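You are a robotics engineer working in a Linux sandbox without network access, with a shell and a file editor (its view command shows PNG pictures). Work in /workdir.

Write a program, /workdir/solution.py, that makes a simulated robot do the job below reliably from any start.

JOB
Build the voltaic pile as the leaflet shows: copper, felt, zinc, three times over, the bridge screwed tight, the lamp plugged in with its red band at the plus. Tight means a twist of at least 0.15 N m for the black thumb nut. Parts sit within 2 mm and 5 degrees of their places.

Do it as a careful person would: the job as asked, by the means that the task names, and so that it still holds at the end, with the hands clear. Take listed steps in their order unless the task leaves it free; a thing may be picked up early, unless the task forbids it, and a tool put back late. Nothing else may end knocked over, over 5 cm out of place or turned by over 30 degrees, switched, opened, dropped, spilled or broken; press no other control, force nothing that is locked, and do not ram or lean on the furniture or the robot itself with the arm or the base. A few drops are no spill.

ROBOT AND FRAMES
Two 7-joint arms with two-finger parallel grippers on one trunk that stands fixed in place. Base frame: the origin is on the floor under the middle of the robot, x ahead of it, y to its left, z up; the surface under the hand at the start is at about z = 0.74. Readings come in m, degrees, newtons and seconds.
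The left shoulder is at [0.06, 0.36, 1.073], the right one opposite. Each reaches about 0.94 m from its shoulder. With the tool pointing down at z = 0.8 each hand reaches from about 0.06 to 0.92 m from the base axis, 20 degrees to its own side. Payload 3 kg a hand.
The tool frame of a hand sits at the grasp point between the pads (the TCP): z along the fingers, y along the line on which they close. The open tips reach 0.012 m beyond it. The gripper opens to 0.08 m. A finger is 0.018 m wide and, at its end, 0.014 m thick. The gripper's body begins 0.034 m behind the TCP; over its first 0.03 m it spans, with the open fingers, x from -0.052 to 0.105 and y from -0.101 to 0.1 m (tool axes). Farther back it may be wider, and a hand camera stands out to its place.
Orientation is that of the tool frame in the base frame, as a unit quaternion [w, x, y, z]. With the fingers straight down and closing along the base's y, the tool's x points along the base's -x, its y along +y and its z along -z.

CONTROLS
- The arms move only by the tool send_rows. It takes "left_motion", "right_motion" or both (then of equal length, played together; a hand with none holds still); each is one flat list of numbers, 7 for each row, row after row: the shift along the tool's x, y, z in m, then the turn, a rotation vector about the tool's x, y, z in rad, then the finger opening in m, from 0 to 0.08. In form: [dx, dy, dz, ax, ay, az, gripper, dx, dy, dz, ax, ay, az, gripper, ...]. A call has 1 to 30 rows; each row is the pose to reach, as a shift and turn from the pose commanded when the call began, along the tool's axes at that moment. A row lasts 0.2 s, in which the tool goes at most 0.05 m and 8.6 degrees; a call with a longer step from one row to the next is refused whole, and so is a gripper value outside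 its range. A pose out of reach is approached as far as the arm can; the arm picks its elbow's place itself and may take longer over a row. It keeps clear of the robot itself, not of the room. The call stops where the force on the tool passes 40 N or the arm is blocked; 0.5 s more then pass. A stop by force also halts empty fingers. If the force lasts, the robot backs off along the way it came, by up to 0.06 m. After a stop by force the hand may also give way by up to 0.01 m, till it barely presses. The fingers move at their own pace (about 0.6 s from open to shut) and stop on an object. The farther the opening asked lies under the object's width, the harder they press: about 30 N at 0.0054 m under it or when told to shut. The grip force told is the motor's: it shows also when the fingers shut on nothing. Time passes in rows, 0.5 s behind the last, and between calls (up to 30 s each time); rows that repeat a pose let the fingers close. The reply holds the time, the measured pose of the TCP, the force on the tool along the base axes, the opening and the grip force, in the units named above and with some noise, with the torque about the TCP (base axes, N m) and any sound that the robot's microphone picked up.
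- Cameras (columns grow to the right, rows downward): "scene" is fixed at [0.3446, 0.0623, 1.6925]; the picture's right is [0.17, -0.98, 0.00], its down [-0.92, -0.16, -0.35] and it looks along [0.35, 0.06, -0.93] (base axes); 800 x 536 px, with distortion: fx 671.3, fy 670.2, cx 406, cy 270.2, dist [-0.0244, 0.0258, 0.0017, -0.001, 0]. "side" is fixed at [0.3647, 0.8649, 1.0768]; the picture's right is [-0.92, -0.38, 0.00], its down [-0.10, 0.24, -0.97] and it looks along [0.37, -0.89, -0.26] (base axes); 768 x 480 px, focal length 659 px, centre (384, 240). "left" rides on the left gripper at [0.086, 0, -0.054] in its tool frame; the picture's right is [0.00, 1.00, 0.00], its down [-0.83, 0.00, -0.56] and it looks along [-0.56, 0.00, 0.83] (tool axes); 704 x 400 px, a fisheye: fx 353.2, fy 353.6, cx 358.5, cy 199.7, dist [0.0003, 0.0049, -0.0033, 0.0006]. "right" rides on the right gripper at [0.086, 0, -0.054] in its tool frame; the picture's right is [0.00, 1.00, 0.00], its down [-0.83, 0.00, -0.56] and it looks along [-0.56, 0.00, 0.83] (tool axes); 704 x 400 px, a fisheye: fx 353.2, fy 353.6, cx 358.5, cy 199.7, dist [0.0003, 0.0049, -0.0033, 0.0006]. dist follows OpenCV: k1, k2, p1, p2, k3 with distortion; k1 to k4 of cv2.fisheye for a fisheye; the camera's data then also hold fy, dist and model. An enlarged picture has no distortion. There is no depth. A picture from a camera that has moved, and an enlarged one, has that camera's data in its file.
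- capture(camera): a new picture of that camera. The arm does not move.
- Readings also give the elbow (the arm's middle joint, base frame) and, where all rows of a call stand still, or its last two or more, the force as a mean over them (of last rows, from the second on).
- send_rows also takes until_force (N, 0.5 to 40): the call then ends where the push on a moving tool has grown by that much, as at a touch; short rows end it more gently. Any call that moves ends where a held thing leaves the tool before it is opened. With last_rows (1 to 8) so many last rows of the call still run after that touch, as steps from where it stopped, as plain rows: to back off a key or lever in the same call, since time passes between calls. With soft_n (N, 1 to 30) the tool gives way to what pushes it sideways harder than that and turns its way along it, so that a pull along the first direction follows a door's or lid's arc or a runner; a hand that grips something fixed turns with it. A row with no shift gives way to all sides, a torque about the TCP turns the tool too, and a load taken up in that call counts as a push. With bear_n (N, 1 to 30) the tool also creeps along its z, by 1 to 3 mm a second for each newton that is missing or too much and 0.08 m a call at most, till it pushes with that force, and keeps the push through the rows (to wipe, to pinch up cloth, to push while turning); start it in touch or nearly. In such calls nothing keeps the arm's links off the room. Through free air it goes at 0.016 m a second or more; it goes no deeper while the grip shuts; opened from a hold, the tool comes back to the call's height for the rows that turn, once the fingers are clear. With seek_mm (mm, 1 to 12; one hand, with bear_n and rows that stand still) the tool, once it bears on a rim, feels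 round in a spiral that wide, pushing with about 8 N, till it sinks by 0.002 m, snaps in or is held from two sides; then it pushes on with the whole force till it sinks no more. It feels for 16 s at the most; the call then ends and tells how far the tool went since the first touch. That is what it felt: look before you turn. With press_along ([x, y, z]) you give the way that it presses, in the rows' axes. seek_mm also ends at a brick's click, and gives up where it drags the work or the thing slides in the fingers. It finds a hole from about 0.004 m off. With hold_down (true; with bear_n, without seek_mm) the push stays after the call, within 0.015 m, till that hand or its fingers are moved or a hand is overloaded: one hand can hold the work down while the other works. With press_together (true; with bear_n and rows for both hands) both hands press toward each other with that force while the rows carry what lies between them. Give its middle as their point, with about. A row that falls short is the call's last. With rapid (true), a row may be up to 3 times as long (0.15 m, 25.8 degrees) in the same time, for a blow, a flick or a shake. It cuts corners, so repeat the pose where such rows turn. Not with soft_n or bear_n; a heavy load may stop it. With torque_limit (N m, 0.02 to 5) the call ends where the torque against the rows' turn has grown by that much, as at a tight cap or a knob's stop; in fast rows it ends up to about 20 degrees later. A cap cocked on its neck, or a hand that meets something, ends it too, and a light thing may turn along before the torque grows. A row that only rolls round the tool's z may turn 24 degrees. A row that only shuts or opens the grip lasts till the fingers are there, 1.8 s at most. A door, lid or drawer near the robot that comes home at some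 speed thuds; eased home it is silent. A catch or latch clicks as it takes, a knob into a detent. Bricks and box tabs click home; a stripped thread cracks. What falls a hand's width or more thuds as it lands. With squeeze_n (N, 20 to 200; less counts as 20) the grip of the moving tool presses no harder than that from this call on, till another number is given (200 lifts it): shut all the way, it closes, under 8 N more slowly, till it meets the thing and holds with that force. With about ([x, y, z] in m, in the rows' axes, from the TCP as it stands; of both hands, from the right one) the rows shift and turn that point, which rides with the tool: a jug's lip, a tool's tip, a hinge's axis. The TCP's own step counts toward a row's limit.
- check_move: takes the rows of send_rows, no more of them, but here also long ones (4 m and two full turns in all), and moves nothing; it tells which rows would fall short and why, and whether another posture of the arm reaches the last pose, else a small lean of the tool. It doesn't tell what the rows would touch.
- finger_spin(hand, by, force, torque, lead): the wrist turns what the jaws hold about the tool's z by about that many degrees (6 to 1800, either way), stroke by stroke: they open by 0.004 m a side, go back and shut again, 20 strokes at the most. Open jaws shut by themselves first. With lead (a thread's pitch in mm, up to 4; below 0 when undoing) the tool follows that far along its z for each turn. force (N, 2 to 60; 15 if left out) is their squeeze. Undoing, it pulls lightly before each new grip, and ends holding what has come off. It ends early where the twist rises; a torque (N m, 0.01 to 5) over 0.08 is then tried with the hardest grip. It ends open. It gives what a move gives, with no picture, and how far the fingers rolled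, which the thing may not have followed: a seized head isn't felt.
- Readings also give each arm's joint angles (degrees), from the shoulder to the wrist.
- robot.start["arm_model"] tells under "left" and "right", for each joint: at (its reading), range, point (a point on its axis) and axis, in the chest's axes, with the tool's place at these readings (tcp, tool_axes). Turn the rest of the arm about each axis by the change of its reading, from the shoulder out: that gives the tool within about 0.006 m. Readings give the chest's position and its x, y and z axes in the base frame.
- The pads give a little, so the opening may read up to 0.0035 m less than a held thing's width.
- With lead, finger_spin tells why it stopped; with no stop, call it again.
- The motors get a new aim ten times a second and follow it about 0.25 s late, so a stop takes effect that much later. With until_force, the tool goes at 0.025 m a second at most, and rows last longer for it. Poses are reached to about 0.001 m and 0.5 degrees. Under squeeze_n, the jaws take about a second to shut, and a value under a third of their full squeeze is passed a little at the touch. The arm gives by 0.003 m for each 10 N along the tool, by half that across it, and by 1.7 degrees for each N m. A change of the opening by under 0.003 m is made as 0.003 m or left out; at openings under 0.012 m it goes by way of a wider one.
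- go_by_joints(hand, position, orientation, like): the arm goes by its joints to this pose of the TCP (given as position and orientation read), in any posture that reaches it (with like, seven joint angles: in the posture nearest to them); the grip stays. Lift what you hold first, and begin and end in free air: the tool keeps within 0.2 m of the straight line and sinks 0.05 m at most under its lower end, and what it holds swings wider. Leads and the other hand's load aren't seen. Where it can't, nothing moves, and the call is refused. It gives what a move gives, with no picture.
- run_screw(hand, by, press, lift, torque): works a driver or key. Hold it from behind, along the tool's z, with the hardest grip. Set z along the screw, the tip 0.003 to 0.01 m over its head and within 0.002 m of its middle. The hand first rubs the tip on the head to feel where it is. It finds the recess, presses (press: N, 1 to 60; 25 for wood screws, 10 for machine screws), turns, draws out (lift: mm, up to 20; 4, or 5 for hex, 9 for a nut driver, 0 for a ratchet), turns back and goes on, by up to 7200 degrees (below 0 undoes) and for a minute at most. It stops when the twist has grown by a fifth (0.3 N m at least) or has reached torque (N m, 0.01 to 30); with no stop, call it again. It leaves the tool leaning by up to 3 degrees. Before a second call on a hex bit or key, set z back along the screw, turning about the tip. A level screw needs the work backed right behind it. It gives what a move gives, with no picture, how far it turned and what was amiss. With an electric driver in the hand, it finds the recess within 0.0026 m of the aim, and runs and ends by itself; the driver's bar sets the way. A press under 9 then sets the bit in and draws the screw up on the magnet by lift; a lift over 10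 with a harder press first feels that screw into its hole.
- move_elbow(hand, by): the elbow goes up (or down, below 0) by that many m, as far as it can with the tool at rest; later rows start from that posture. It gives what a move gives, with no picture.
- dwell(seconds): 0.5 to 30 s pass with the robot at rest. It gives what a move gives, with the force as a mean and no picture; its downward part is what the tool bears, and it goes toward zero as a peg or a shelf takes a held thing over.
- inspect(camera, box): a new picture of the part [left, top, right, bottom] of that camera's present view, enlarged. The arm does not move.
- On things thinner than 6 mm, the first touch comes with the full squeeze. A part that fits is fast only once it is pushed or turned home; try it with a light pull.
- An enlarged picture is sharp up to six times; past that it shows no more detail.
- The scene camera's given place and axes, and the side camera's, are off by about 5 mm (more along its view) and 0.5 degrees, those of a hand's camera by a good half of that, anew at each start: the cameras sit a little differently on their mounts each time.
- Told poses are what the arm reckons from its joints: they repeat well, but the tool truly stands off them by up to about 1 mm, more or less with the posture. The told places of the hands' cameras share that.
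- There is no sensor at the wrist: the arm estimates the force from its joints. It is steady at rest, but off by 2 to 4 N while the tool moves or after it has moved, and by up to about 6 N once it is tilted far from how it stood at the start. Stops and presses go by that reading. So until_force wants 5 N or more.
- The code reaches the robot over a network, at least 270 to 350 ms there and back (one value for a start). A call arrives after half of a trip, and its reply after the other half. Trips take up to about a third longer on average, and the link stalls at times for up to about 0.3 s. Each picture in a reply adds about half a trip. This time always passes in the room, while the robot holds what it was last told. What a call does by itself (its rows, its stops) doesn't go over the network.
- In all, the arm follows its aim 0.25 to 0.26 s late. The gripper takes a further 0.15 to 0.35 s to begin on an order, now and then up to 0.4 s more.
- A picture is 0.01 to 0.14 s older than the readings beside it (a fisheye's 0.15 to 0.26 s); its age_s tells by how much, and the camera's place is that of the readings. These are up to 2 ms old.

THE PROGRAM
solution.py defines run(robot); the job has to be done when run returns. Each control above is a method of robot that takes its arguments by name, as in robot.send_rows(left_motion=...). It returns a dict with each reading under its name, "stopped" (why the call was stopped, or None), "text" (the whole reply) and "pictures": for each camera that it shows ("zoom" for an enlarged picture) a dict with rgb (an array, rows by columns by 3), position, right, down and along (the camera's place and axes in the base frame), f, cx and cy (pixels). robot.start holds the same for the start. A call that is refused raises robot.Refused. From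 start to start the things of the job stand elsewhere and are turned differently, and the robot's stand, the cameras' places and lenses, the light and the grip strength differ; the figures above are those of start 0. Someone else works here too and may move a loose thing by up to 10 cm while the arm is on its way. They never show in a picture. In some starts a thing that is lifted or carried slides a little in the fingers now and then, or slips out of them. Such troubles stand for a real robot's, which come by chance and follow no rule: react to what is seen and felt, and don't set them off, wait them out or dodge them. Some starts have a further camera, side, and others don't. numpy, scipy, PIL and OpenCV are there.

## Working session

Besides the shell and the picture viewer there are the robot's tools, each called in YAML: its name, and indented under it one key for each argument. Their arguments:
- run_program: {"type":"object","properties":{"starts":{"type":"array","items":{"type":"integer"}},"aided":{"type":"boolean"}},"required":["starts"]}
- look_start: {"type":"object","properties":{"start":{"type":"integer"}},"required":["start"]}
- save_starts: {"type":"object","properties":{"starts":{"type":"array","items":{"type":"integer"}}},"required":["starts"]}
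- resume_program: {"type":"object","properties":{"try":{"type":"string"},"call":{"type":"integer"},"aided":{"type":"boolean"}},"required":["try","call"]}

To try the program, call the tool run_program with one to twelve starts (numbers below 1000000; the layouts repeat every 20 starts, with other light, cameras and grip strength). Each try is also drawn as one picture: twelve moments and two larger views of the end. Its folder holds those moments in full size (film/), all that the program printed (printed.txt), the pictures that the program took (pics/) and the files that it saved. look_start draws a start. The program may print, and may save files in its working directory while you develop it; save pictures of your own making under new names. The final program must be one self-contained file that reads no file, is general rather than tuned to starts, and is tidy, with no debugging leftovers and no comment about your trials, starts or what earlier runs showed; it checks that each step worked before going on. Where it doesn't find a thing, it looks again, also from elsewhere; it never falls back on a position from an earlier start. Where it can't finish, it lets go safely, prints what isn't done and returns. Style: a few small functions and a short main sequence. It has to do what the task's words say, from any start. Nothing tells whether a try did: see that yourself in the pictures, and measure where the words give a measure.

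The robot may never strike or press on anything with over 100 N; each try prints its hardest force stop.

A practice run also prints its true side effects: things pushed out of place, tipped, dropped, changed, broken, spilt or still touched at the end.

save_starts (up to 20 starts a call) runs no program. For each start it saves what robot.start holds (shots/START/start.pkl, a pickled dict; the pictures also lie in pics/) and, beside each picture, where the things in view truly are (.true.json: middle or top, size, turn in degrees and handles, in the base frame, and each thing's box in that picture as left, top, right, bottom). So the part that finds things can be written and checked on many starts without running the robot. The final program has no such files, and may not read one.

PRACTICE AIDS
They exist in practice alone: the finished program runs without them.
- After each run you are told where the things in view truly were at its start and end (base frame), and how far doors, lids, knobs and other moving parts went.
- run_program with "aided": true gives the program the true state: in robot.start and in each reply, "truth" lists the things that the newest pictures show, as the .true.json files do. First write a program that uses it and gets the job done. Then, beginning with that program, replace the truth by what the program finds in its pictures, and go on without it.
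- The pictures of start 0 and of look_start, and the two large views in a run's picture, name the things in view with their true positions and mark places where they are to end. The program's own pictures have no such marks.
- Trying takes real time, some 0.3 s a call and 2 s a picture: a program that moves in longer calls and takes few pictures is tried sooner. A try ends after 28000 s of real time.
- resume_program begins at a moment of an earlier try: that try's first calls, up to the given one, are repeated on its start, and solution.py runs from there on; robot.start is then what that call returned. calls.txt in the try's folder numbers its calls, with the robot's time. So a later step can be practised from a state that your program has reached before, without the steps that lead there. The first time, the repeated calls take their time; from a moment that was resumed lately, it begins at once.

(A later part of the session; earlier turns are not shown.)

```bash
cd /workdir; cat dev/p3_vision.py dev/p4_arm.py
```

```text
# ---------------------------------------------------------------- seeing

FLAT = np.array([3, 3, 0.1, 0.05, 0.05, 5])     # how far a guess may be off, in mm and degrees, for a thing lying flat
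LEANING = np.array([4, 4, 4, 14, 14, 6])        # and for one that leans


def tones(rgb):
    """Lightness, redness and yellowness."""
    q = np.log(np.maximum(rgb, 0) + 6)
    return q.mean(-1), q[..., 0] - q[..., 1], (q[..., 0] + q[..., 1]) / 2 - q[..., 2]


def ramp(value, low, high):
    return np.clip((value - low) / (high - low), 0, 1)


def colour_classes(rgb, wood):
    """How much each pixel looks like each colour class, judged against the table's tint."""
    light, red, yellow = tones(rgb)
    red, yellow = red - wood[0], yellow - wood[1]
    wooden = (abs(red - 0.05) < 0.12) & (abs(yellow - 0.08) < 0.17)
    light = light - np.median(light[wooden] if wooden.any() else light)
    grey = ramp(yellow, -0.1, -0.2) * ramp(yellow, -0.7, -0.55) * ramp(red, 0.05, -0.05)
    glare = ramp(rgb[..., 0], 235, 250) * ramp(light, 0.1, 0.2) * ramp(yellow, -0.12, -0.02)
    sheen = ramp(red + yellow, 0.1, 0.2) * ramp(light, 0.06, 0.14)
    brass, scarlet = ramp(yellow - red, 0.25, 0.45), ramp(red - yellow, 0.1, 0.3) * ramp(red, 0.1, 0.25)
    copper = np.maximum.reduce([ramp(red + yellow, 0.38, 0.5), sheen, glare]) * (1 - brass) * (1 - scarlet)
    return np.stack([grey, grey * ramp(light, -0.15, -0.35), ramp(light, -1.3, -1.9), grey * ramp(light, -0.7, -0.5),
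                     ramp(yellow, -0.55, -0.7), copper, np.maximum(brass, 0.6 * glare), scarlet])


class View:
    """A picture of a hand camera. base and fix correct its told pose; wood is the table's tint in it."""

    def __init__(self, picture, base=np.eye(4), fix=np.eye(4), wood=None):
        axes = np.column_stack([picture["right"], picture["down"], picture["along"]])
        self.told = base @ pose(picture["position"], Rotation.from_matrix(axes).as_matrix())
        self.pose = self.told @ fix
        self.focal = np.array([picture["f"], picture.get("fy", picture["f"])])
        self.centre = np.array([picture["cx"], picture["cy"]]) - 0.25
        self.fisheye = [*picture["dist"][::-1], 1] if picture.get("model") == "fisheye" else None
        self.image = cv2.GaussianBlur(picture["rgb"].astype(np.float32), (0, 0), 0.7)
        self.size = np.array(self.image.shape[1::-1])
        self.wood = wood or tuple(np.median(tone) for tone in tones(self.image[:230, 100:-100])[1:])
        self.colours = colour_classes(self.image, self.wood)

    def project(self, points):
        c = (points - self.pose[:3, 3]) @ self.pose[:3, :3]
        if self.fisheye is None:
            scale = 1 / np.maximum(c[..., 2], MM)
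        else:
            r = np.hypot(c[..., 0], c[..., 1]) + 1e-12
            theta = np.arctan2(r, c[..., 2])
            scale = theta * np.polyval(self.fisheye, theta ** 2) / r
        return c[..., :2] * scale[..., None] * self.focal + self.centre

    def inside(self, pixels, margin=3):
        return ((pixels > margin) & (pixels < self.size - 1 - margin)).all(-1)

    def colour_at(self, colour, points):
        """How much the points look like that colour class, from 0 to 1; 0.4 out of view."""
        pixels = self.project(points)
        col, row = np.moveaxis(np.clip(pixels + 0.5, 0, self.size - 1).astype(int), -1, 0)
        return np.where(self.inside(pixels, 0), self.colours[colour, row, col], 0.4)


def paint_match(view, model, poses):
    """For each pose: the area that has the model's colours less the area that hasn't, and the share that has."""
    points = carry(poses, model.paint[:, :3])
    to_eye = view.pose[:3, 3] - points
    facing = np.sum(model.paint[:, 3:6] @ np.swapaxes(poses[..., :3, :3], -1, -2) * to_eye, -1)
    area = model.paint[:, 6] * np.maximum(facing, 0) / np.linalg.norm(to_eye, axis=-1) ** 3
    right = np.sum(area * view.colour_at(model.paint[:, 7].astype(int), points), -1)
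    return 2 * right - area.sum(-1), right / (area.sum(-1) + 1e-9)


def edge_points(view, edges, T):
    """Where the edges lie as the camera sees them, their outward directions, and which are visible."""
    R = T[:3, :3].T
    points = carry(T, edges[:, :3])
    to_eye = unit(view.pose[:3, 3] - points)
    outward = unit(np.cross(edges[:, 3:6] @ R, to_eye))
    visible = (np.sum(edges[:, 6:9] @ R * to_eye, 1) >= 0) & (np.sum(edges[:, 9:12] @ R * to_eye, 1) <= 0)
    return points + outward * edges[:, 15:], outward, visible


def seek_edges(view, edges, T, reach):
    """Looks across each edge, reach mm to both sides. Gives for the edges that it finds: their rows,
    the pixels found, the normals and the pixels per mm; and how many edges were in view."""
    points, outward, visible = edge_points(view, edges, T)
    pixels = view.project(points)
    visible &= view.inside(pixels)
    tangent = unit(view.project(points + edges[:, 3:6] @ T[:3, :3].T * MM) - pixels)
    normal = tangent[:, ::-1] * [1, -1]
    scale = np.sum(normal * (view.project(points + outward * MM) - pixels), 1)
    normal, scale = normal * np.sign(scale)[:, None], np.abs(scale) + 1e-9
    n = int(np.clip(2 * reach * np.median(scale), 3, 120)) + 3
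    across = np.arange(-n, n + 1) / 2
    strip = (pixels[:, None] + across[:, None] * normal[:, None]).astype(np.float32)
    profile = sum(cv2.remap(view.image, strip + np.float32(side * tangent[:, None]), None, cv2.INTER_CUBIC,
                            borderMode=cv2.BORDER_REPLICATE) for side in (-1.5, 0, 1.5)) / 3
    slope, colour, across = (profile[:, :-4] - profile[:, 4:]) / 2, edges[:, 12:15], across[3:-3]
    strength = np.where(colour.any(1)[:, None], np.einsum("nsc,nc->ns", slope, colour), np.linalg.norm(slope, axis=2))
    before, here, after = strength[:, :-2], strength[:, 1:-1], strength[:, 2:]
    peaks = np.where((here >= before) & (here > after) & (here > 3), here * np.exp(-(across / across[-1]) ** 2), 0)
    found = visible & peaks.any(1)
    best = peaks.argmax(1)[found]
    a, b, c = before[found, best], here[found, best], after[found, best]
    offset = across[best] + (a - c) / (a - 2 * b + c) / 4
    return edges[found], pixels[found] + offset[:, None] * normal[found], normal[found], scale[found], visible.sum()


def fit(view, model, start, spread, reaches=(3, 2, 1, 0.6), axes=np.eye(3)):
    """Fits the model's edges to the picture. spread tells how far start may be off (mm and degrees, along axes).
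    Gives the pose and the share of the edges in view that fit."""
    x, prior = np.zeros(6), 1 / np.square(spread)
    for reach in reaches:
        rows, pixels, normal, scale, in_view = seek_edges(view, model.edges, nudge(start, x, axes), reach)
        if len(rows) < 12:
            return start, 0.0

        def misses(step):
            seen = view.project(edge_points(view, rows, nudge(start, step, axes))[0])
            return np.sum((seen - pixels) * normal, 1) / scale

        noise = 0.1 + 0.3 / scale
        miss = misses(x)
        J = np.column_stack([(misses(x + 0.01 * e) - miss) / 0.01 for e in np.eye(6)])
        for _ in range(5):
            weight = 40 / len(rows) / noise ** 2 / (1 + (miss / np.maximum(noise, reach / 4)) ** 2)
            step = -np.linalg.solve(J.T * weight @ J + np.diag(prior), J.T @ (weight * miss) + prior * x)
            x, miss = x + step, miss + J @ step
    return nudge(start, x, axes), np.sum(abs(miss) < 0.2 + 0.4 / scale) / max(in_view, len(model.edges) / 8)


def best_first(fits):
    return sorted(fits, key=lambda found: -found[1])


def best_fit(view, model, start, spread, axes=np.eye(3), enough=0.7):
    """Like fit, but begins anew from poses round about for as long as the result is poor."""
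    random, best = np.random.default_rng(0), (start, 0.0)
    for tries in range(16):
        begin = nudge(start, random.normal(size=6) * spread * min(tries, 1), axes)
        best = best_first([best, fit(view, model, begin, spread, (4, 2.5, 1.5, 1, 0.6), axes)])[0]
        if best[1] > enough:
            break
    return best


def seeds(view, model, colour, around, radius):
    """Spots like the model's of that colour, as points at the height of its top."""
    size = model.spots[colour]
    step = max(2, size / 10)
    span = np.arange(-radius - 3 * size, radius + 3 * size, step) * MM
    grid = np.stack(np.broadcast_arrays(around[0] + span[:, None], around[1] + span,
                                        TABLE + (model.levels[0] + 2 * model.half[2]) * MM), -1)
    plane = view.colour_at(colour, grid).astype(np.float32)
    spot = cv2.GaussianBlur(plane, (0, 0), 0.5 * size / step) - cv2.GaussianBlur(plane, (0, 0), 1.3 * size / step)
    peaks = (spot == maximum_filter(spot, int(2 * size / step))) & (spot > 0.12)
    peaks &= view.inside(view.project(grid)) & (np.linalg.norm(grid[..., :2] - around[:2], axis=-1) < radius * MM)
    return grid[peaks][np.argsort(-spot[peaks])[:10]]


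def paint_fit(view, model, seed, rest):
    """The pose near a seed in which the model, resting in that way, covers its colours best."""
    size, random = max(model.half), np.random.default_rng(0)
    offsets = np.linspace(-1, 1, 7) * (18 if RED in model.spots else size / 4)
    steps = [(dx, dy, 0, 0, 0, yaw) for dx, dy, yaw in product(offsets, offsets, model.turnings(rest, 15))]
    poses = nudge(pose((*seed[:2], TABLE + model.levels[0] * MM)), steps) @ rest
    for scale in 0.75 ** np.arange(9):
        best = poses[paint_match(view, model, poses)[0].argmax()]
        spread = np.array([size / 8, size / 8, 0, 0, 0, 5]) * scale
        poses = nudge(best, np.vstack([np.zeros(6), random.normal(size=(60, 6)) * spread]))
    return best


def rated(view, model, T, share, doubt):
    """A fitted pose with its quality. Seen edge on, a flat thing would fit any line."""
    edge_on = bool(model.props) and angle(T[:3, 2], unit(view.pose[:3, 3] - T[:3, 3])) > 78
    return T, share * paint_match(view, model, T)[1] - doubt - (edge_on or not -6 < model.level(T) < HOLDER_TOP + 1)


def settle(view, model, guess, unlikely=0.0):
    """Fits a thing that is seen about as guessed. Most likely it lies flat at a known height, but it may lean."""
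    ray, fits = model.centre(guess) - view.pose[:3, 3], []
    for level in model.levels:
        start = shift(*ray / ray[2] * (level - model.level(guess))) @ guess
        for spread, doubt in ((FLAT, 0), (LEANING, 0.15)):
            T, share = fit(view, model, start, spread, (3, 2, 1.4, 1, 0.6))
            fits.append(rated(view, model, T, share, unlikely + doubt + 0.03 * (level != model.levels[0])))
    return best_first(fits)[0]


def guesses(view, model, around, radius):
    """Poses within radius mm of a point in which the model has about the right colours."""
    poses = [paint_fit(view, model, seed, rest) for colour in model.spots
             for seed, rest in product(seeds(view, model, colour, around, radius), model.rests + model.props)]
    return [T for T in poses if paint_match(view, model, T)[1] > 0.45]


def detect(view, model, around, radius):
    """The poses of the things like the model within radius mm of a point, the likeliest first."""
    kept = []
    for T, quality in best_first(settle(view, model, guess) for guess in guesses(view, model, around, radius)):
        ray = unit(model.centre(T) - view.pose[:3, 3])
        offsets = [np.linalg.norm(np.cross(model.centre(other) - model.centre(T), ray)) for other in kept]
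        if quality > 0.25 and min(offsets, default=1) > 1.8 * min(model.half[:2]) * MM:
            kept.append(T)
    return kept


def identify(view, model, hint):
    """The likeliest pose of a thing that was last seen at the hint, and its quality."""
    found = [settle(view, model, levelled(hint, 30)), rated(view, model, *fit(view, model, hint, LEANING), 0.15)]
    found += [settle(view, model, guess, 0.04) for guess in guesses(view, model, model.centre(hint), 35)]
    for T, quality in best_first(found)[:6]:
        if quality > 0.25 and best_first(found)[0][1] < 0.75:
            found.append(rated(view, model, *best_fit(view, model, T, LEANING, enough=0.9), 0.15))
    return best_first(found)[0]


# ---------------------------------------------------------------- one arm and its camera

CLEAR = TABLE + 0.1     # nothing of the kit reaches this height
UPPER_ARM, FOREARM, WRIST_OFFSET, HAND = 0.3266, 0.3928, 0.088, 0.207     # the arm's lengths, m
FOREARM_CRANK = 0.21    # rad between the forearm's axis and the line from the elbow to the wrist


def hand_pose(position, yaw, lean=0):
    """The tool pointing down. At yaw 0 its camera is on the robot's side; lean lifts the camera's side."""
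    return pose(position) @ turn("z", yaw) @ turn("y", 180 + lean)


def parked(sign):
    return hand_pose((0.38, 0.03 + 0.41 * sign, 1.0), -30 * sign)


def hand_shape(jaws):
    """Points on the fingers, palm, camera and wrist, in the tool frame."""
    j = jaws / 2
    sheets = [(-9, 9, j - 3, j + 14.5, 12), (-9, 9, j, j + 16, -7), (-10, 10, j, j + 27, -20),
              (-21, 21, 0, 101, -34), (-31, -31, 0, 101, -50), (31, 31, 0, 101, -50), (-52, -28, 0, 18, -43),
              (38, 66, 0, 5, -76), (74, 74, 0, 13, -61), (84, 84, 0, 13, -54), (94, 94, 0, 13, -47),
              (102, 102, 0, 13, -57), (109, 109, 0, 13, -68)]     # from x, to x, from y, to y, z
    points = [(x, y * side, z) for x0, x1, y0, y1, z in sheets for side in (1, -1)
              for x in np.linspace(x0, x1, int(np.ceil((x1 - x0) / 9)) + 1)
              for y in np.linspace(y0, y1, int(np.ceil((y1 - y0) / 9)) + 1)]
    wrist = [(r * np.cos(a), r * np.sin(a), z) for r, z in ((48, -100), (65, -125), (70, -160), (70, -200), (70, -240))
             for a in np.arange(0, 6.2, 0.26)]
    return np.array(points + wrist) * MM


class Arm:
    def __init__(self, robot, side):
        self.robot, self.side, self.sign = robot, side, 1 if side == "left" else -1
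        self.shoulder = np.add(robot.start["chest position"], [0.06, 0.36 * self.sign, 0])
        self.base, self.fix, self.wood = np.eye(4), np.eye(4), None
        self.jaws = 80                                       # the opening asked for, mm
        self.load, self.held, self.width = None, None, 0     # the kind, pose and width of the part in the hand
        self.note(robot.start)
        self.lens = View(robot.start["pictures"][side])
        self.mount = inv(self.pose) @ self.lens.told

    def note(self, reply):
        w, x, y, z = reply[self.side + "_orientation"]
        self.pose = self.base @ pose(reply[self.side + "_position"], Rotation.from_quat([x, y, z, w]).as_matrix())
        self.opening, self.reply = reply[self.side + "_opening"] / MM, reply

    def do(self, control, **arguments):
        """Calls one of the robot's controls. Gives the reason why it stopped early, if it did."""
        try:
            self.note(control(**arguments))
        except self.robot.Refused as refusal:
            raise Mishap(f"the robot refused a move ({refusal})") from refusal
        return self.reply["stopped"] or ""

    def bearing(self, point):
        ahead = point - self.shoulder
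        return np.degrees(np.arctan2(ahead[..., 1], ahead[..., 0]))

    def twist(self, T):
        """How far the wrist is turned from the middle of its range, and the yaw counted from that middle."""
        middle = self.bearing(T[..., :3, 3]) - 45 * self.sign
        twist = (heading(T) - middle + 180) % 360 - 180
        return twist, middle + twist

    def posture(self, T):
        """With the elbow up: the wrist's distance from the shoulder, and the sine of its bend against the forearm."""
        along = T[..., :3, 2]
        flange = T[..., :3, 3] - HAND * along - self.shoulder
        wrist = flange - WRIST_OFFSET * unit(flange - along * np.sum(flange * along, -1, keepdims=True))
        stretch = np.linalg.norm(wrist, axis=-1)
        fold = np.arccos(np.minimum(1, (stretch ** 2 + FOREARM ** 2 - UPPER_ARM ** 2) / (2 * FOREARM * stretch)))
        slope = (np.arcsin(unit(wrist)[..., 2]) - fold - FOREARM_CRANK)[..., None]
        return stretch, np.sum(along * (unit(wrist * [1, 1, 0]) * np.sin(slope) - Z * np.cos(slope)), -1)

    def strain(self, T):
        """How awkward each pose is for the arm; infinite where it is out of reach or too near the other hand."""
        stretch, bend = self.posture(T)
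        tilt = angle(T[..., :3, 2], -Z)
        twist = abs(self.twist(T)[0]) + 0.6 * tilt
        to_other = np.minimum(*(np.linalg.norm((point - parked(-self.sign)[:3, 3])[..., :2], axis=-1)
                                for point in (T[..., :3, 3], T[..., :3, 3] - HAND * T[..., :3, 2])))
        possible = (twist < 155) & (tilt < 62) & (stretch < 0.712) & (bend > 0.22) & (to_other > 0.19)
        near_limits = ramp(stretch, 0.69, 0.712) ** 2 + ramp(to_other, 0.25, 0.19)
        return np.where(possible, (twist / 120) ** 2 + (tilt / 25) ** 2 + 3 * near_limits, np.inf)

    def send(self, poses, start, **options):
        """Plays the poses as rows; tells whether the call ran to its end."""
        steps = inv(start) @ np.array(poses)
        rows = np.column_stack([steps[:, :3, 3], Rotation.from_matrix(steps[:, :3, :3]).as_rotvec(),
                                np.full(len(steps), self.jaws * MM)])
        stopped = self.do(self.robot.send_rows, **{self.side + "_motion": rows.ravel().tolist()}, **options)
        if "left the tool" in stopped:
            self.do(self.robot.dwell, seconds=1.5)
        if self.load and self.opening < 0.7 * self.width:
            self.load = None
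            self.grip(self.width + 12)
            raise Mishap("the part slipped out of the fingers")
        return not stopped

    def move(self, goal, pace=40, **options):
        """Goes straight to the goal at pace mm a row, turning the way that the wrist allows."""
        start = self.pose
        if gap(start, goal)[1] < 0.35:
            goal = pose(goal[:3, 3], start[:3, :3])
        spin = self.twist(goal)[1] - self.twist(start)[1]
        way, lean = difference(start, goal)[:3], difference(start, turn("z", -spin) @ goal)[3:]
        n = int(np.ceil(max(np.linalg.norm(way) / pace, (abs(spin) + np.linalg.norm(lean)) / 8, 0.1)))
        poses = [nudge(nudge(start, [*way * s, *lean * s]), [0, 0, 0, 0, 0, spin * s]) for s in np.arange(n + 1) / n]
        poses += [poses[-1]] * 4
        batch = 6 if np.linalg.norm(lean) > 32 else 18 if abs(spin) > 90 else 30
        for i in range(0, n, batch):
            if i and not options:
                self.lift_elbow()
            if not self.send(poses[i + 1:i + 1 + batch], poses[i], **options):
                return False
        return True

    def rise(self, height, pace=40, **options):
        return self.move(shift(z=height) @ self.pose, pace, **options)

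    def press(self, force, rows, **options):
        """Pushes straight down with that force."""
        self.send([self.pose] * rows, self.pose, bear_n=force, press_along=(-self.pose[2, :3]).tolist(), **options)

    def height_over(self, T):
        return (self.pose[2, 3] - T[2, 3]) / MM

    def underside(self, T):
        """The height of the lowest point of the hand and its load."""
        lowest = carry(T, hand_shape(self.jaws))[:, 2].min()
        return min(lowest, carry(T @ self.held, np.vstack(solids(self.load)))[:, 2].min()) if self.load else lowest

    def reach(self, goal):
        for pace in (30 if self.load else 45, 20):
            self.move(goal, pace)
            if (gap(self.pose, goal) < 4).all():
                return
        self.retreat()
        raise Mishap(f"the {self.side} hand didn't get where it was sent")

    def retreat(self):
        """Takes an arm that is stuck, or whose wrist has flipped over, back to the posture in which it began."""
        home = np.array([0.5, 0.25 * self.sign, 1.0])
        self.rise(max(0, CLEAR - self.underside(self.pose)) / MM)
        self.move(pose(0.6 * home + 0.4 * self.pose[:3, 3], self.pose[:3, :3]))
        if self.underside(self.pose) > CLEAR + 0.04:
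            self.do(self.robot.go_by_joints, hand=self.side, position=home.tolist(), orientation=[0, 0, 1, 0],
                    like=self.robot.start[self.side + "_joint angles"])

    def lift_elbow(self):
        """Brings an elbow that has swung out sideways back up, away from the room's walls."""
        ahead = unit((self.pose[:3, 3] - 0.2 * self.pose[:3, 2] - self.shoulder) * [1, 1, 0])
        if abs(np.cross(ahead, self.reply[self.side + "_elbow"] - self.shoulder)[2]) > 0.055:
            self.do(self.robot.move_elbow, hand=self.side, by=0.3)

    def travel(self, goal, jaws=None):
        """Goes to the goal by a way that leads over everything on the table; empty jaws open on the way."""
        height = CLEAR + max(T[2, 3] - self.underside(T) for T in (self.pose, goal))
        up, over = (shift(z=max(0, height - T[2, 3]) / MM) @ T for T in (self.pose, goal))
        far = apart(self.pose, goal) > 8 or gap(self.pose, goal)[1] > 8
        if far and gap(up, self.pose)[0] > 3:
            self.reach(up)
        if far:
            self.lift_elbow()
        if jaws and not self.load:
            self.jaws = jaws
        if far and gap(over, goal)[0] > 3:
            self.reach(over)
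        self.reach(goal)

    def grip(self, opening):
        self.jaws = opening
        self.send([self.pose] * 2, self.pose)

    def spin(self, force):
        """Screws the nut between the jaws down by up to two turns. Gives the fingers' turn and whether it got hard."""
        stopped = self.do(self.robot.finger_spin, hand=self.side, by=720, force=force, torque=TWIST, lead=PITCH)
        self.load, self.jaws = None, self.opening
        return self.reply.get("fingers rolled", 0), "twist" in stopped or "too hard" in stopped

    def let_go(self):
        opening, self.load = min(80, self.opening + (16 if self.load == "felt" else 10)), None
        self.grip(opening)

    def park(self):
        if gap(self.pose, parked(self.sign))[0] > 20:
            self.travel(parked(self.sign))

    def watch(self, point, distance=280, yaw=0, lean=20):
        """Brings the camera to face the point from so many mm away, more slantwise where the reach is short."""
        for slant in sorted(range(-28, 44, 4), key=abs):
            T = turn("z", self.bearing(point)) @ turn("y", -slant) @ hand_pose((0, 0, 0), yaw, lean)
            camera = T @ self.mount
            T[:3, 3] = point - unit(camera[:3, 2] - 0.15 * camera[:3, 1]) * distance * MM - camera[:3, 3]
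            T[2, 3] += max(0, CLEAR - self.underside(T))
            if self.strain(T) < 4 + abs(slant) / 4:
                return self.travel(T, 80)
        raise Mishap(f"the {self.side} camera can't be brought there")

    def look(self, point=None, radius=None):
        """The whole picture, or an enlarged one of what lies within radius mm of the point."""
        if point is None:
            picture = self.robot.capture(camera=self.side)["pictures"][self.side]
        else:
            self.lens.pose = self.pose @ self.mount @ self.fix
            distance = np.linalg.norm(point - self.lens.pose[:3, 3]) / MM
            half = np.clip(self.lens.focal[0] * np.arctan2(radius, distance), 30, 199)
            middle = np.clip(self.lens.project(point), half, self.lens.size - half)
            box = [int(edge) for edge in (*middle - half, *middle + half)]
            picture = self.robot.inspect(camera=self.side, box=box)["pictures"]["zoom"]
        return View(picture, self.base, self.fix, self.wood)

    def look_at(self, model, T):
        return self.look(model.centre(T), min(130, 1.3 * max(model.half) + 10))


def calibrate(arm, stand):
    """Finds how the camera truly sits on the hand, from five views of the stand. Gives the stand's pose."""
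    views = []
    for distance, yaw, lean in ((244, 0, 0), (222, -60, 0), (240, 0, 30), (233, 30, -10), (220, 60, 25)):
        arm.watch(stand[:3, 3], distance, yaw - 20 * arm.sign, lean)
        views.append(arm.look(stand[:3, 3], 120))
    for spread in (5, 2, 1, 1):
        seen = []
        for view in views:
            view.pose = view.told @ arm.fix
            reaches = np.array([2, 1.4, 1, 0.6, 0.4, 0.3]) * (spread + 1)
            seen.append(inv(view.pose) @ fit(view, MODELS["stand"], stand, np.full(6, spread), reaches)[0])

        def misses(x):
            fix, place = nudge(np.eye(4), x[:6]), nudge(stand, [*x[6:9], 0, 0, x[9]])
            errors = [difference(place, view.told @ fix @ T) * [1, 1, 1, 2, 2, 2] for view, T in zip(views, seen)]
            return np.concatenate([*errors, x[:3] / 30, x[3:6] / 3])

        x = least_squares(misses, np.zeros(10), loss="soft_l1", f_scale=0.3).x
        arm.fix, stand = nudge(np.eye(4), x[:6]), nudge(stand, [*x[6:9], 0, 0, x[9]])
    if abs(misses(x)).mean() > 0.5:
        arm.fix = np.eye(4)
        raise Mishap("the views of the stand don't agree")
    lift = shift(z=(TABLE - stand[2, 3]) / MM + STAND_TOP)
    arm.base = lift @ arm.base
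    arm.note(arm.reply)
    return lift @ stand
```

```bash
cd /workdir; cat dev/p5_bench.py
```

```text
# ---------------------------------------------------------------- what stands and lies where

@dataclass(eq=False)
class Part:
    kind: str
    pose: np.ndarray
    quality: float = 1.0

    def has_strayed(self):
        model = MODELS[self.kind]
        return abs(model.level(self.pose) - model.levels[0]) > 2

    def overlaps(self, other):
        a, b = MODELS[self.kind], MODELS[other.kind]
        distance = np.hypot(*(a.centre(self.pose) - b.centre(other.pose))[:2]) / MM
        return distance < 0.7 * (min(a.half[:2]) + min(b.half[:2]))


def leaflet_steps():
    """The parts in the order in which they go on, each with its seat on the stand."""
    steps, height = [], PLATE_TOP
    for kind in ("copper", "felt", "zinc") * 3:
        steps.append(Part(kind, shift(POST_X, 0, height)))
        height += 2 * MODELS[kind].half[2]
    steps.append(Part("bridge", shift((POST_X + STUD_X) / 2, 0, height)))
    steps += [Part("nut", shift(x, 0, height + 4)) for x in (POST_X, STUD_X)]
    return steps + [Part("plug", shift(SOCKET_X))]


class Relief:
    """The heights of the things on the table. Behind them the leaflet leans back from x = wall."""
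    CORNER, CELL = np.array([0.1, -0.9]), 2 * MM

    def __init__(self, things, wall=2):
        heights = np.full((900, 550), TABLE, np.float32)
        for points in sorted(things, key=lambda points: points[:, 2].max()):
            cv2.fillConvexPoly(heights, cv2.convexHull(self.cells(points)), points[:, 2].max())
        slope = TABLE + 1.25 * (self.CORNER[0] + np.arange(550) * self.CELL - wall)
        heights = np.maximum(heights, slope.astype(np.float32))
        small, large = (cv2.getStructuringElement(cv2.MORPH_ELLIPSE, (n, n)) for n in (3, 7))
        self.layers = [cv2.dilate(heights, small), cv2.dilate(heights, large), cv2.erode(heights, large)]

    def cells(self, points):
        return np.clip((points[..., :2] - self.CORNER) / self.CELL + 0.5, 0, (549, 899)).astype(np.int32)

    def heights(self, poses, points):
        """For each pose, the points' heights over the things (mm), taken a little wider than they are,
        much wider, and narrower."""
        points = carry(poses.astype(np.float32), points.astype(np.float32))
        col, row = np.moveaxis(self.cells(points), -1, 0)
        return [(points[..., 2] - layer[row, col]) / MM for layer in self.layers]

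    def room(self, poses, points):
        return [heights.min(-1) for heights in self.heights(poses, points)]


class Bench:
    """The two arms, and all that they have seen."""

    def __init__(self, robot):
        self.arms = [Arm(robot, "left"), Arm(robot, "right")]
        self.todo, self.placed, self.loose, self.lost = leaflet_steps(), [], [], Counter()
        self.stand, self.holder, self.boards, self.pegs, self.wall = None, None, [], [], 1.0
        self.arm, self.aim, self.failed, self.tight = None, None, [], False
        self.random = np.random.default_rng(0)
        self.last_seen = np.array([0.65, -0.4])     # where a search begins: at first, at the table's right end

    def use(self, arm):
        for other in self.arms:
            if other is not arm:
                other.park()
        self.arm = arm
        return arm

    def arm_for(self, point):
        return self.arms[int(point[1] < 0.1)]

    def get_ready(self):
        for arm in self.arms:
            self.use(arm).watch(np.array([0.47, 0.2 * arm.sign, TABLE]))
            arm.wood = arm.look().wood
            self.stand = keep_trying(lambda: calibrate(arm, self.find_stand(arm)), 3)
        self.search()
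        self.note_boards()
        if self.holder is None:
            raise Mishap("the bridge isn't to be seen")
        self.use(self.arm_for(self.holder[:3, 3])).watch(self.holder[:3, 3], 170)
        self.check_holder(self.arm)

    def find_stand(self, arm):
        model = MODELS["stand"]
        for x, y, yaw in ((0.65, 0.08, 0), (0.6, -0.05, 30), (0.6, 0.2, -30), (0.5, 0.08, 0)):
            spot = np.array([x, y, TABLE])
            arm.watch(spot, 300, yaw)
            for T in guesses(arm.look(), model, spot, 280):
                T, share = best_fit(arm.look_at(model, T), model, T, np.array([5, 5, 3, 1, 1, 2]), enough=0.8)
                if share > 0.45:
                    return levelled(T)
        raise Mishap("the stand isn't to be seen")

    def check_stand(self, arm):
        """Measures the stand anew, and looks for it if it is gone. Gives the motion from its old pose to the new."""
        model, old = MODELS["stand"], self.stand
        T, share = best_fit(arm.look_at(model, old), model, old, np.array([2, 2, 0.2, 0.05, 0.05, 1]), enough=0.35)
        self.stand = T if share > 0.3 else self.find_stand(arm)
        self.stand[2, 3] = old[2, 3]
        return self.stand @ inv(old)

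    def check_holder(self, arm):
        """Measures the plug's holder anew, unless it is hidden. Gives the motion from its old pose to the new."""
        model, old = MODELS["holder"], self.holder
        T, share = best_fit(arm.look(old[:3, 3], 45), model, old, np.array([5, 5, 0.5, 0.05, 0.05, 3]))
        self.holder = T if share > 0.5 else old
        return self.holder @ inv(old)

    def free_spot(self, arm):
        """A pose of the hand, upright, over bare table."""
        spots = [np.array([x, y * arm.sign, TABLE]) for x in (0.47, 0.41) for y in (0.2, 0.1, 0.3)]
        relief = self.relief()
        spot = max(spots, key=lambda spot: relief.room(pose(spot), area(100))[1])
        return hand_pose(spot, arm.bearing(spot))

    def over_stand(self, x, height, arms):
        """The arm that best reaches that point over the stand's middle line, and its pose with the jaws across it."""
        hands = [hand_pose((self.stand @ shift(x, 0, height))[:3, 3], heading(self.stand) + yaw) for yaw in (0, 180)]
        return min(product(arms, hands), key=lambda way: (way[0].strain(way[1]), abs(way[0].twist(way[1])[0])))

    def missing(self):
        known = [part.kind for part in self.loose] + [arm.load for arm in self.arms]
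        return Counter(step.kind for step in self.todo) - Counter(known)

    def search(self):
        """Looks the table over, beginning where something was last seen, till all parts are accounted for."""
        inner = product((0.54, 0.73), (-0.32, -0.14, 0.04, 0.22, 0.4))
        outer = product((0.37, 0.63, 0.8), (-0.38, -0.22, -0.05, 0.13, 0.31, 0.5))
        for spots, yaw in (([self.last_seen] * bool(self.boards), 0), (inner, 0), (outer, 40)):
            for spot in sorted(spots, key=lambda spot: np.linalg.norm((spot - self.last_seen) * [1, 2])):
                self.lost &= self.missing()
                if self.missing() == self.lost:
                    return
                with suppress(Mishap):
                    self.scan(np.array([*spot, TABLE]), yaw)
        self.lost = self.missing()

    def scan(self, spot, yaw):
        """Renews what is known of the loose parts round a spot."""
        arm = self.use(self.arm_for(spot))
        arm.watch(spot, yaw=yaw * -arm.sign)
        view, found = arm.look(spot, 150), []
        for kind in Counter(step.kind for step in self.todo):
            for T in detect(view, MODELS[kind], spot, 150):
                known = [part for part in self.loose
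                         if part.kind == kind and apart(part.pose, T) < 6 and part.quality > 0.6]
                if known or self.on_post(T):
                    found += known
                else:
                    found += [part for part in [self.look_closely(kind, T)] if part.quality > 0.45]
        found += [part for part in self.loose if apart(part.pose, pose(spot)) > 90]
        self.loose = []
        for part in sorted(found, key=lambda part: -part.quality):
            if self.missing()[part.kind] and not any(map(part.overlaps, self.loose)):
                self.loose.append(part)

    def look_closely(self, kind, T):
        """The part as an enlarged picture shows it at or near the pose."""
        model, floor = MODELS[kind], Relief([carry(self.stand, block(110, 60)), *self.boards])
        view = self.arm.look_at(model, T)
        T, quality = identify(view, model, T)
        while floor.room(T, model.body())[2] < -0.3:     # a picture tells the distance least well
            T = shift(*unit(view.pose[:3, 3] - T[:3, 3]) / 2) @ T
        return Part(kind, T, quality)

    def on_post(self, T):
        return any(apart(T, self.stand @ shift(x)) < 15 for x in (POST_X, STUD_X))

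    def note_boards(self):
        """The boards, their pegs and the plug's holder are where the parts first lie on them."""
        for part in self.loose:
            foot = pose([*part.pose[:2, 3], TABLE])
            if part.kind == "bridge":
                foot = foot @ turn("z", (heading(part.pose) + 90) % 180 - 90)
                self.holder = foot @ shift(-119, -4.5, HOLDER_TOP) @ turn("z", 90)
                self.boards.append(carry(foot @ shift(-50, 15), block(111, 91, BOARD_TOP)))
                self.boards.append(carry(self.holder, block(15, 22)))
                self.pegs += [carry(foot @ shift(x), block(3.5, 17, 23)) for x in (-26.5, 21.5)]
            elif part.kind in ("copper", "felt", "zinc"):
                self.boards.append(carry(foot, block(38, 38, BOARD_TOP)))
                self.pegs.append(carry(foot, drum(11, 21)))
        self.wall = max([points[:, 0].max() + 0.012 for points in self.boards] + [self.stand[0, 3] + 0.11])

    def relief(self, without=None):
        things = [carry(self.stand, block(110, 60)), carry(self.stand @ shift(STUD_X), drum(8, 46.5))]
        things += [carry(self.stand @ shift(x), drum(4, POST_TOP)) for x in (POST_X, STUD_X)]
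        things += [carry(self.stand @ step.pose, solid) for step in self.placed for solid in solids(step.kind)]
        things += [carry(part.pose, solid) for part in self.loose if part is not without for solid in solids(part.kind)]
        wall = max([self.wall] + [part.pose[0, 3] + 0.022 for part in [*self.loose, without] if part])
        return Relief(things + self.boards + self.pegs, wall)


def keep_trying(action, times):
    for _ in range(times - 1):
        try:
            return action()
        except Mishap as mishap:
            print(f"Trying again: {mishap}.")
    return action()


# ---------------------------------------------------------------- choosing hands and grips

def grips(kind):
    """The ways to hold a part: poses of the tool in the part's frame, and how little each one is liked."""
    model, ways = MODELS[kind], []

    def add(jaws, lean, bite, aside=0.0, dislike=0.0):     # the fingertips go bite mm past the part's middle
        grip = shift(*model.middle) @ jaws @ turn("y", 180 + lean) @ shift(aside, 0, bite - 12)
        ways.append((grip, dislike + 0.2 * abs(bite - 3.5) + abs(aside) / 5 + abs(jaws[0, 3]) / MM / 20))

    if kind == "plug":
        for yaw, lean, bite in product(range(0, 360, 90), range(0, 360, 10), (5.5, 3, 0.5)):
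            add(turn("z", yaw), lean, bite, dislike=yaw % 180 > 0)
        for roll, lean in product((90, -90), range(0, 360, 15)):     # by its rim, clear of the lamp and the pins
            add(turn("x", roll), lean, -max(5.5, 3.5 + 9.5 * abs(np.cos(np.radians(lean)))))
    else:
        holds = {"bridge": [shift(x) for x in (0, -5, 5, -20, 20, -38, 38)], "nut": [np.eye(4), turn("y", 180)]}
        for jaws, lean in product(holds.get(kind, [np.eye(4)]), range(-50, 60, 10)):
            low = (model.half[2] - 1 - 4 * abs(np.sin(np.radians(lean)))) / np.cos(np.radians(lean))
            bite, aside = (3.5, 3) if kind == "nut" else (4, 5)
            add(jaws, lean, bite)
            add(jaws, lean, min(bite - 1, low), aside * np.sign(lean))     # with the tips' corners, off a flat top
    if kind == "nut":
        for roll, bite in product((90, -90), (7, 3)):     # by its faces
            add(turn("x", roll), 0, bite, dislike=2)
    return map(np.array, zip(*ways))


def jaws_for(kind, grip):
    """The opening that clears the part."""
    return np.ptp(grip[..., :3, 1] @ MODELS[kind].body().T, axis=-1) / MM + 8


class Route:
    """The ways to get a part to its seat. It may be put down and taken anew on the bare table in front,
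    to change hands or the grip, and the plug also upright in its holder."""

    def __init__(self, bench, step, source=None):
        self.bench, self.kind, self.relief = bench, step.kind, bench.relief(source)
        tips = (0, 10, -10) if step.kind == "nut" else (0,)     # set down tipped, a nut falls onto its side or collar
        yaws = range(0, 360, max(MODELS[step.kind].symmetry, 15))
        self.turns = np.array([turn("z", yaw) @ turn("y", tip) for tip, yaw in product(tips, yaws)])
        self.tipped = np.where(self.turns[:, 2, 2:3] < 0.99, np.inf, 0)
        self.names, self.stops = map(np.array, zip(*self.possible_stops(step)))
        self.grips, dislikes = grips(step.kind)
        costs = np.array([self.stop_costs(arm, self.grips) for arm in bench.arms])     # arm, stop, turn, grip
        put, take = costs.min(2), (costs + self.tipped).min(2)
        self.to_go = np.where(self.names == "seat", 0, np.inf)
        for _ in range(4):
            self.in_hand = (put + self.to_go[:, None]).min(1) + dislikes
            self.to_go = np.minimum(self.to_go, 6 + (take + self.in_hand[:, None]).min((0, 2)))

    def possible_stops(self, step):
        """The names and poses of the places where the part can be let go, its seat first."""
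        model = MODELS[step.kind]
        seat = step.pose if step.kind in ("nut", "plug") else shift(step.pose[0, 3] / MM, 0, POST_TOP - ON_POST)
        stops = [("seat", self.bench.stand @ seat)]
        if step.kind == "plug":
            stops += [("holder", self.bench.holder @ shift(z=3) @ turn("z", yaw)) for yaw in (0, 180)]
        lying = [turn("z", yaw) @ rest for rest in model.rests for yaw in model.turnings(rest, 30)]
        for y in (-0.18, 0.03, 0.24):
            spots = [pose((x, y, TABLE)) for x in (0.47, 0.41)]
            free = [spot for spot in spots if self.relief.room(spot, area(60))[1] > -1]
            stops += [("table", spot @ T) for spot, T in product(free[:1], lying) if model.level(spot @ T) < 1]
        return stops

    def costs(self, arm, places, grips):
        """How awkward it is to hold the part at each place, in each of its like turns, with each grip."""
        hands = places[:, None, None] @ self.turns[:, None] @ grips
        costs = arm.strain(hands)
        jaws = np.broadcast_to(jaws_for(self.kind, grips).round(), costs.shape)
        for opening in np.unique(jaws):
            open_to = np.isfinite(costs) & (jaws == opening)
            close, wide, _ = self.relief.room(hands[open_to], hand_shape(opening))
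            costs[open_to] += np.where(close > 0.4, 2 * ramp(wide, 0.4, -2) + 0.5 * ramp(wide, 4, 0), np.inf)
        failures = [(np.linalg.norm(hands[..., :3, 3] - T[:3, 3], axis=-1) < 20 * MM)
                    & (angle(hands[..., :3, 0], T[:3, 0]) < 25) for side, T in self.bench.failed if side == arm.side]
        return costs + 3 * sum(failures) ** 2

    def stop_costs(self, arm, grips):
        costs = self.costs(arm, self.stops, grips) + 2 * np.isinf(self.tipped)
        tilt = angle(grips[:, :3, 2], -Z)
        centred = np.linalg.norm(grips[:, :2, 3], axis=1) < 2 * MM
        costs[0] += np.where((tilt < 4) & centred if self.kind == "nut" else tilt < 32, self.tipped, np.inf)
        return costs

    def best_pick(self, part):
        """The cost, the arm and the grip for taking the part from where it lies."""
        costs = np.array([self.costs(arm, part.pose[None], self.grips)[0] for arm in self.bench.arms])
        costs += self.in_hand[:, None] + self.tipped
        arm, copy, grip = np.unravel_index(costs.argmin(), costs.shape)
        return costs.min(), self.bench.arms[arm], self.turns[copy] @ self.grips[grip]

    def best_slide(self, part):
        """The shift that brings a part to where it is best taken, past as few things as can be."""
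        model, normal = MODELS[self.kind], part.pose[:3, 2] * bool(MODELS[self.kind].props)
        lying = levelled(part.pose, axis=2 if model.props else None)
        lying = shift(*(model.centre(part.pose) - model.centre(lying))[:2] / MM,
                      model.level(part.pose) - model.level(lying)) @ lying
        ways = np.array([turn("z", a)[:3, 0] * length for a, length in product(range(0, 360, 20), (20, 35, 50))])
        stages = [nudge(lying, np.hstack([ways * share, 0 * ways])) for share in (0.25, 0.5, 0.75, 1)]
        plan = np.unique(model.paint[:, :3] * [1, 1, 1], axis=0)
        blocked = np.mean([self.relief.heights(poses, plan)[0] < 0 for poses in stages], (0, 2))
        picks = np.min([(self.costs(arm, stages[-1], self.grips) + in_hand + self.tipped).min((1, 2))
                        for arm, in_hand in zip(self.bench.arms, self.in_hand)], 0)
        costs = 100 * blocked + np.minimum(picks - picks.min(initial=99), 8) - 6 * abs(unit(ways) @ normal)
        return ways[np.argmin(costs + np.linalg.norm(ways, axis=1) / 30 + self.bench.random.random(len(ways)))]

    def best_touch(self, point, way):
        """The arm, and its pose, for pushing the shut fingertips from the point along the way."""
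        hands = np.array([hand_pose(point, yaw, lean) @ shift(z=-12)
                          for yaw, lean in product(range(0, 360, 15), (0, 15, -15, 30, -30))])
        stages = np.array([shift(*way * share) @ hands for share in (0, 0.5, 1)])
        room = self.relief.room(stages, hand_shape(0))[0].min(0) + 9 * np.sin(np.radians(angle(hands[:, :3, 2], -Z)))
        costs = np.array([arm.strain(stages).max(0) + 3 * np.maximum(0, 1 - room) for arm in self.bench.arms])
        arm, hand = np.unravel_index(costs.argmin(), costs.shape)
        return costs.min(), self.bench.arms[arm], hands[hand]

    def best_stop(self, arm):
        """Where the part in the hand should go next: the stop's name and the part's pose there."""
        costs = self.stop_costs(arm, inv(arm.held)[None])[..., 0] + self.to_go[:, None]
        stop, copy = np.unravel_index(costs.argmin(), costs.shape)
        return (self.names[stop], self.stops[stop] @ self.turns[copy]) if np.isfinite(costs.min()) else (None, None)
```

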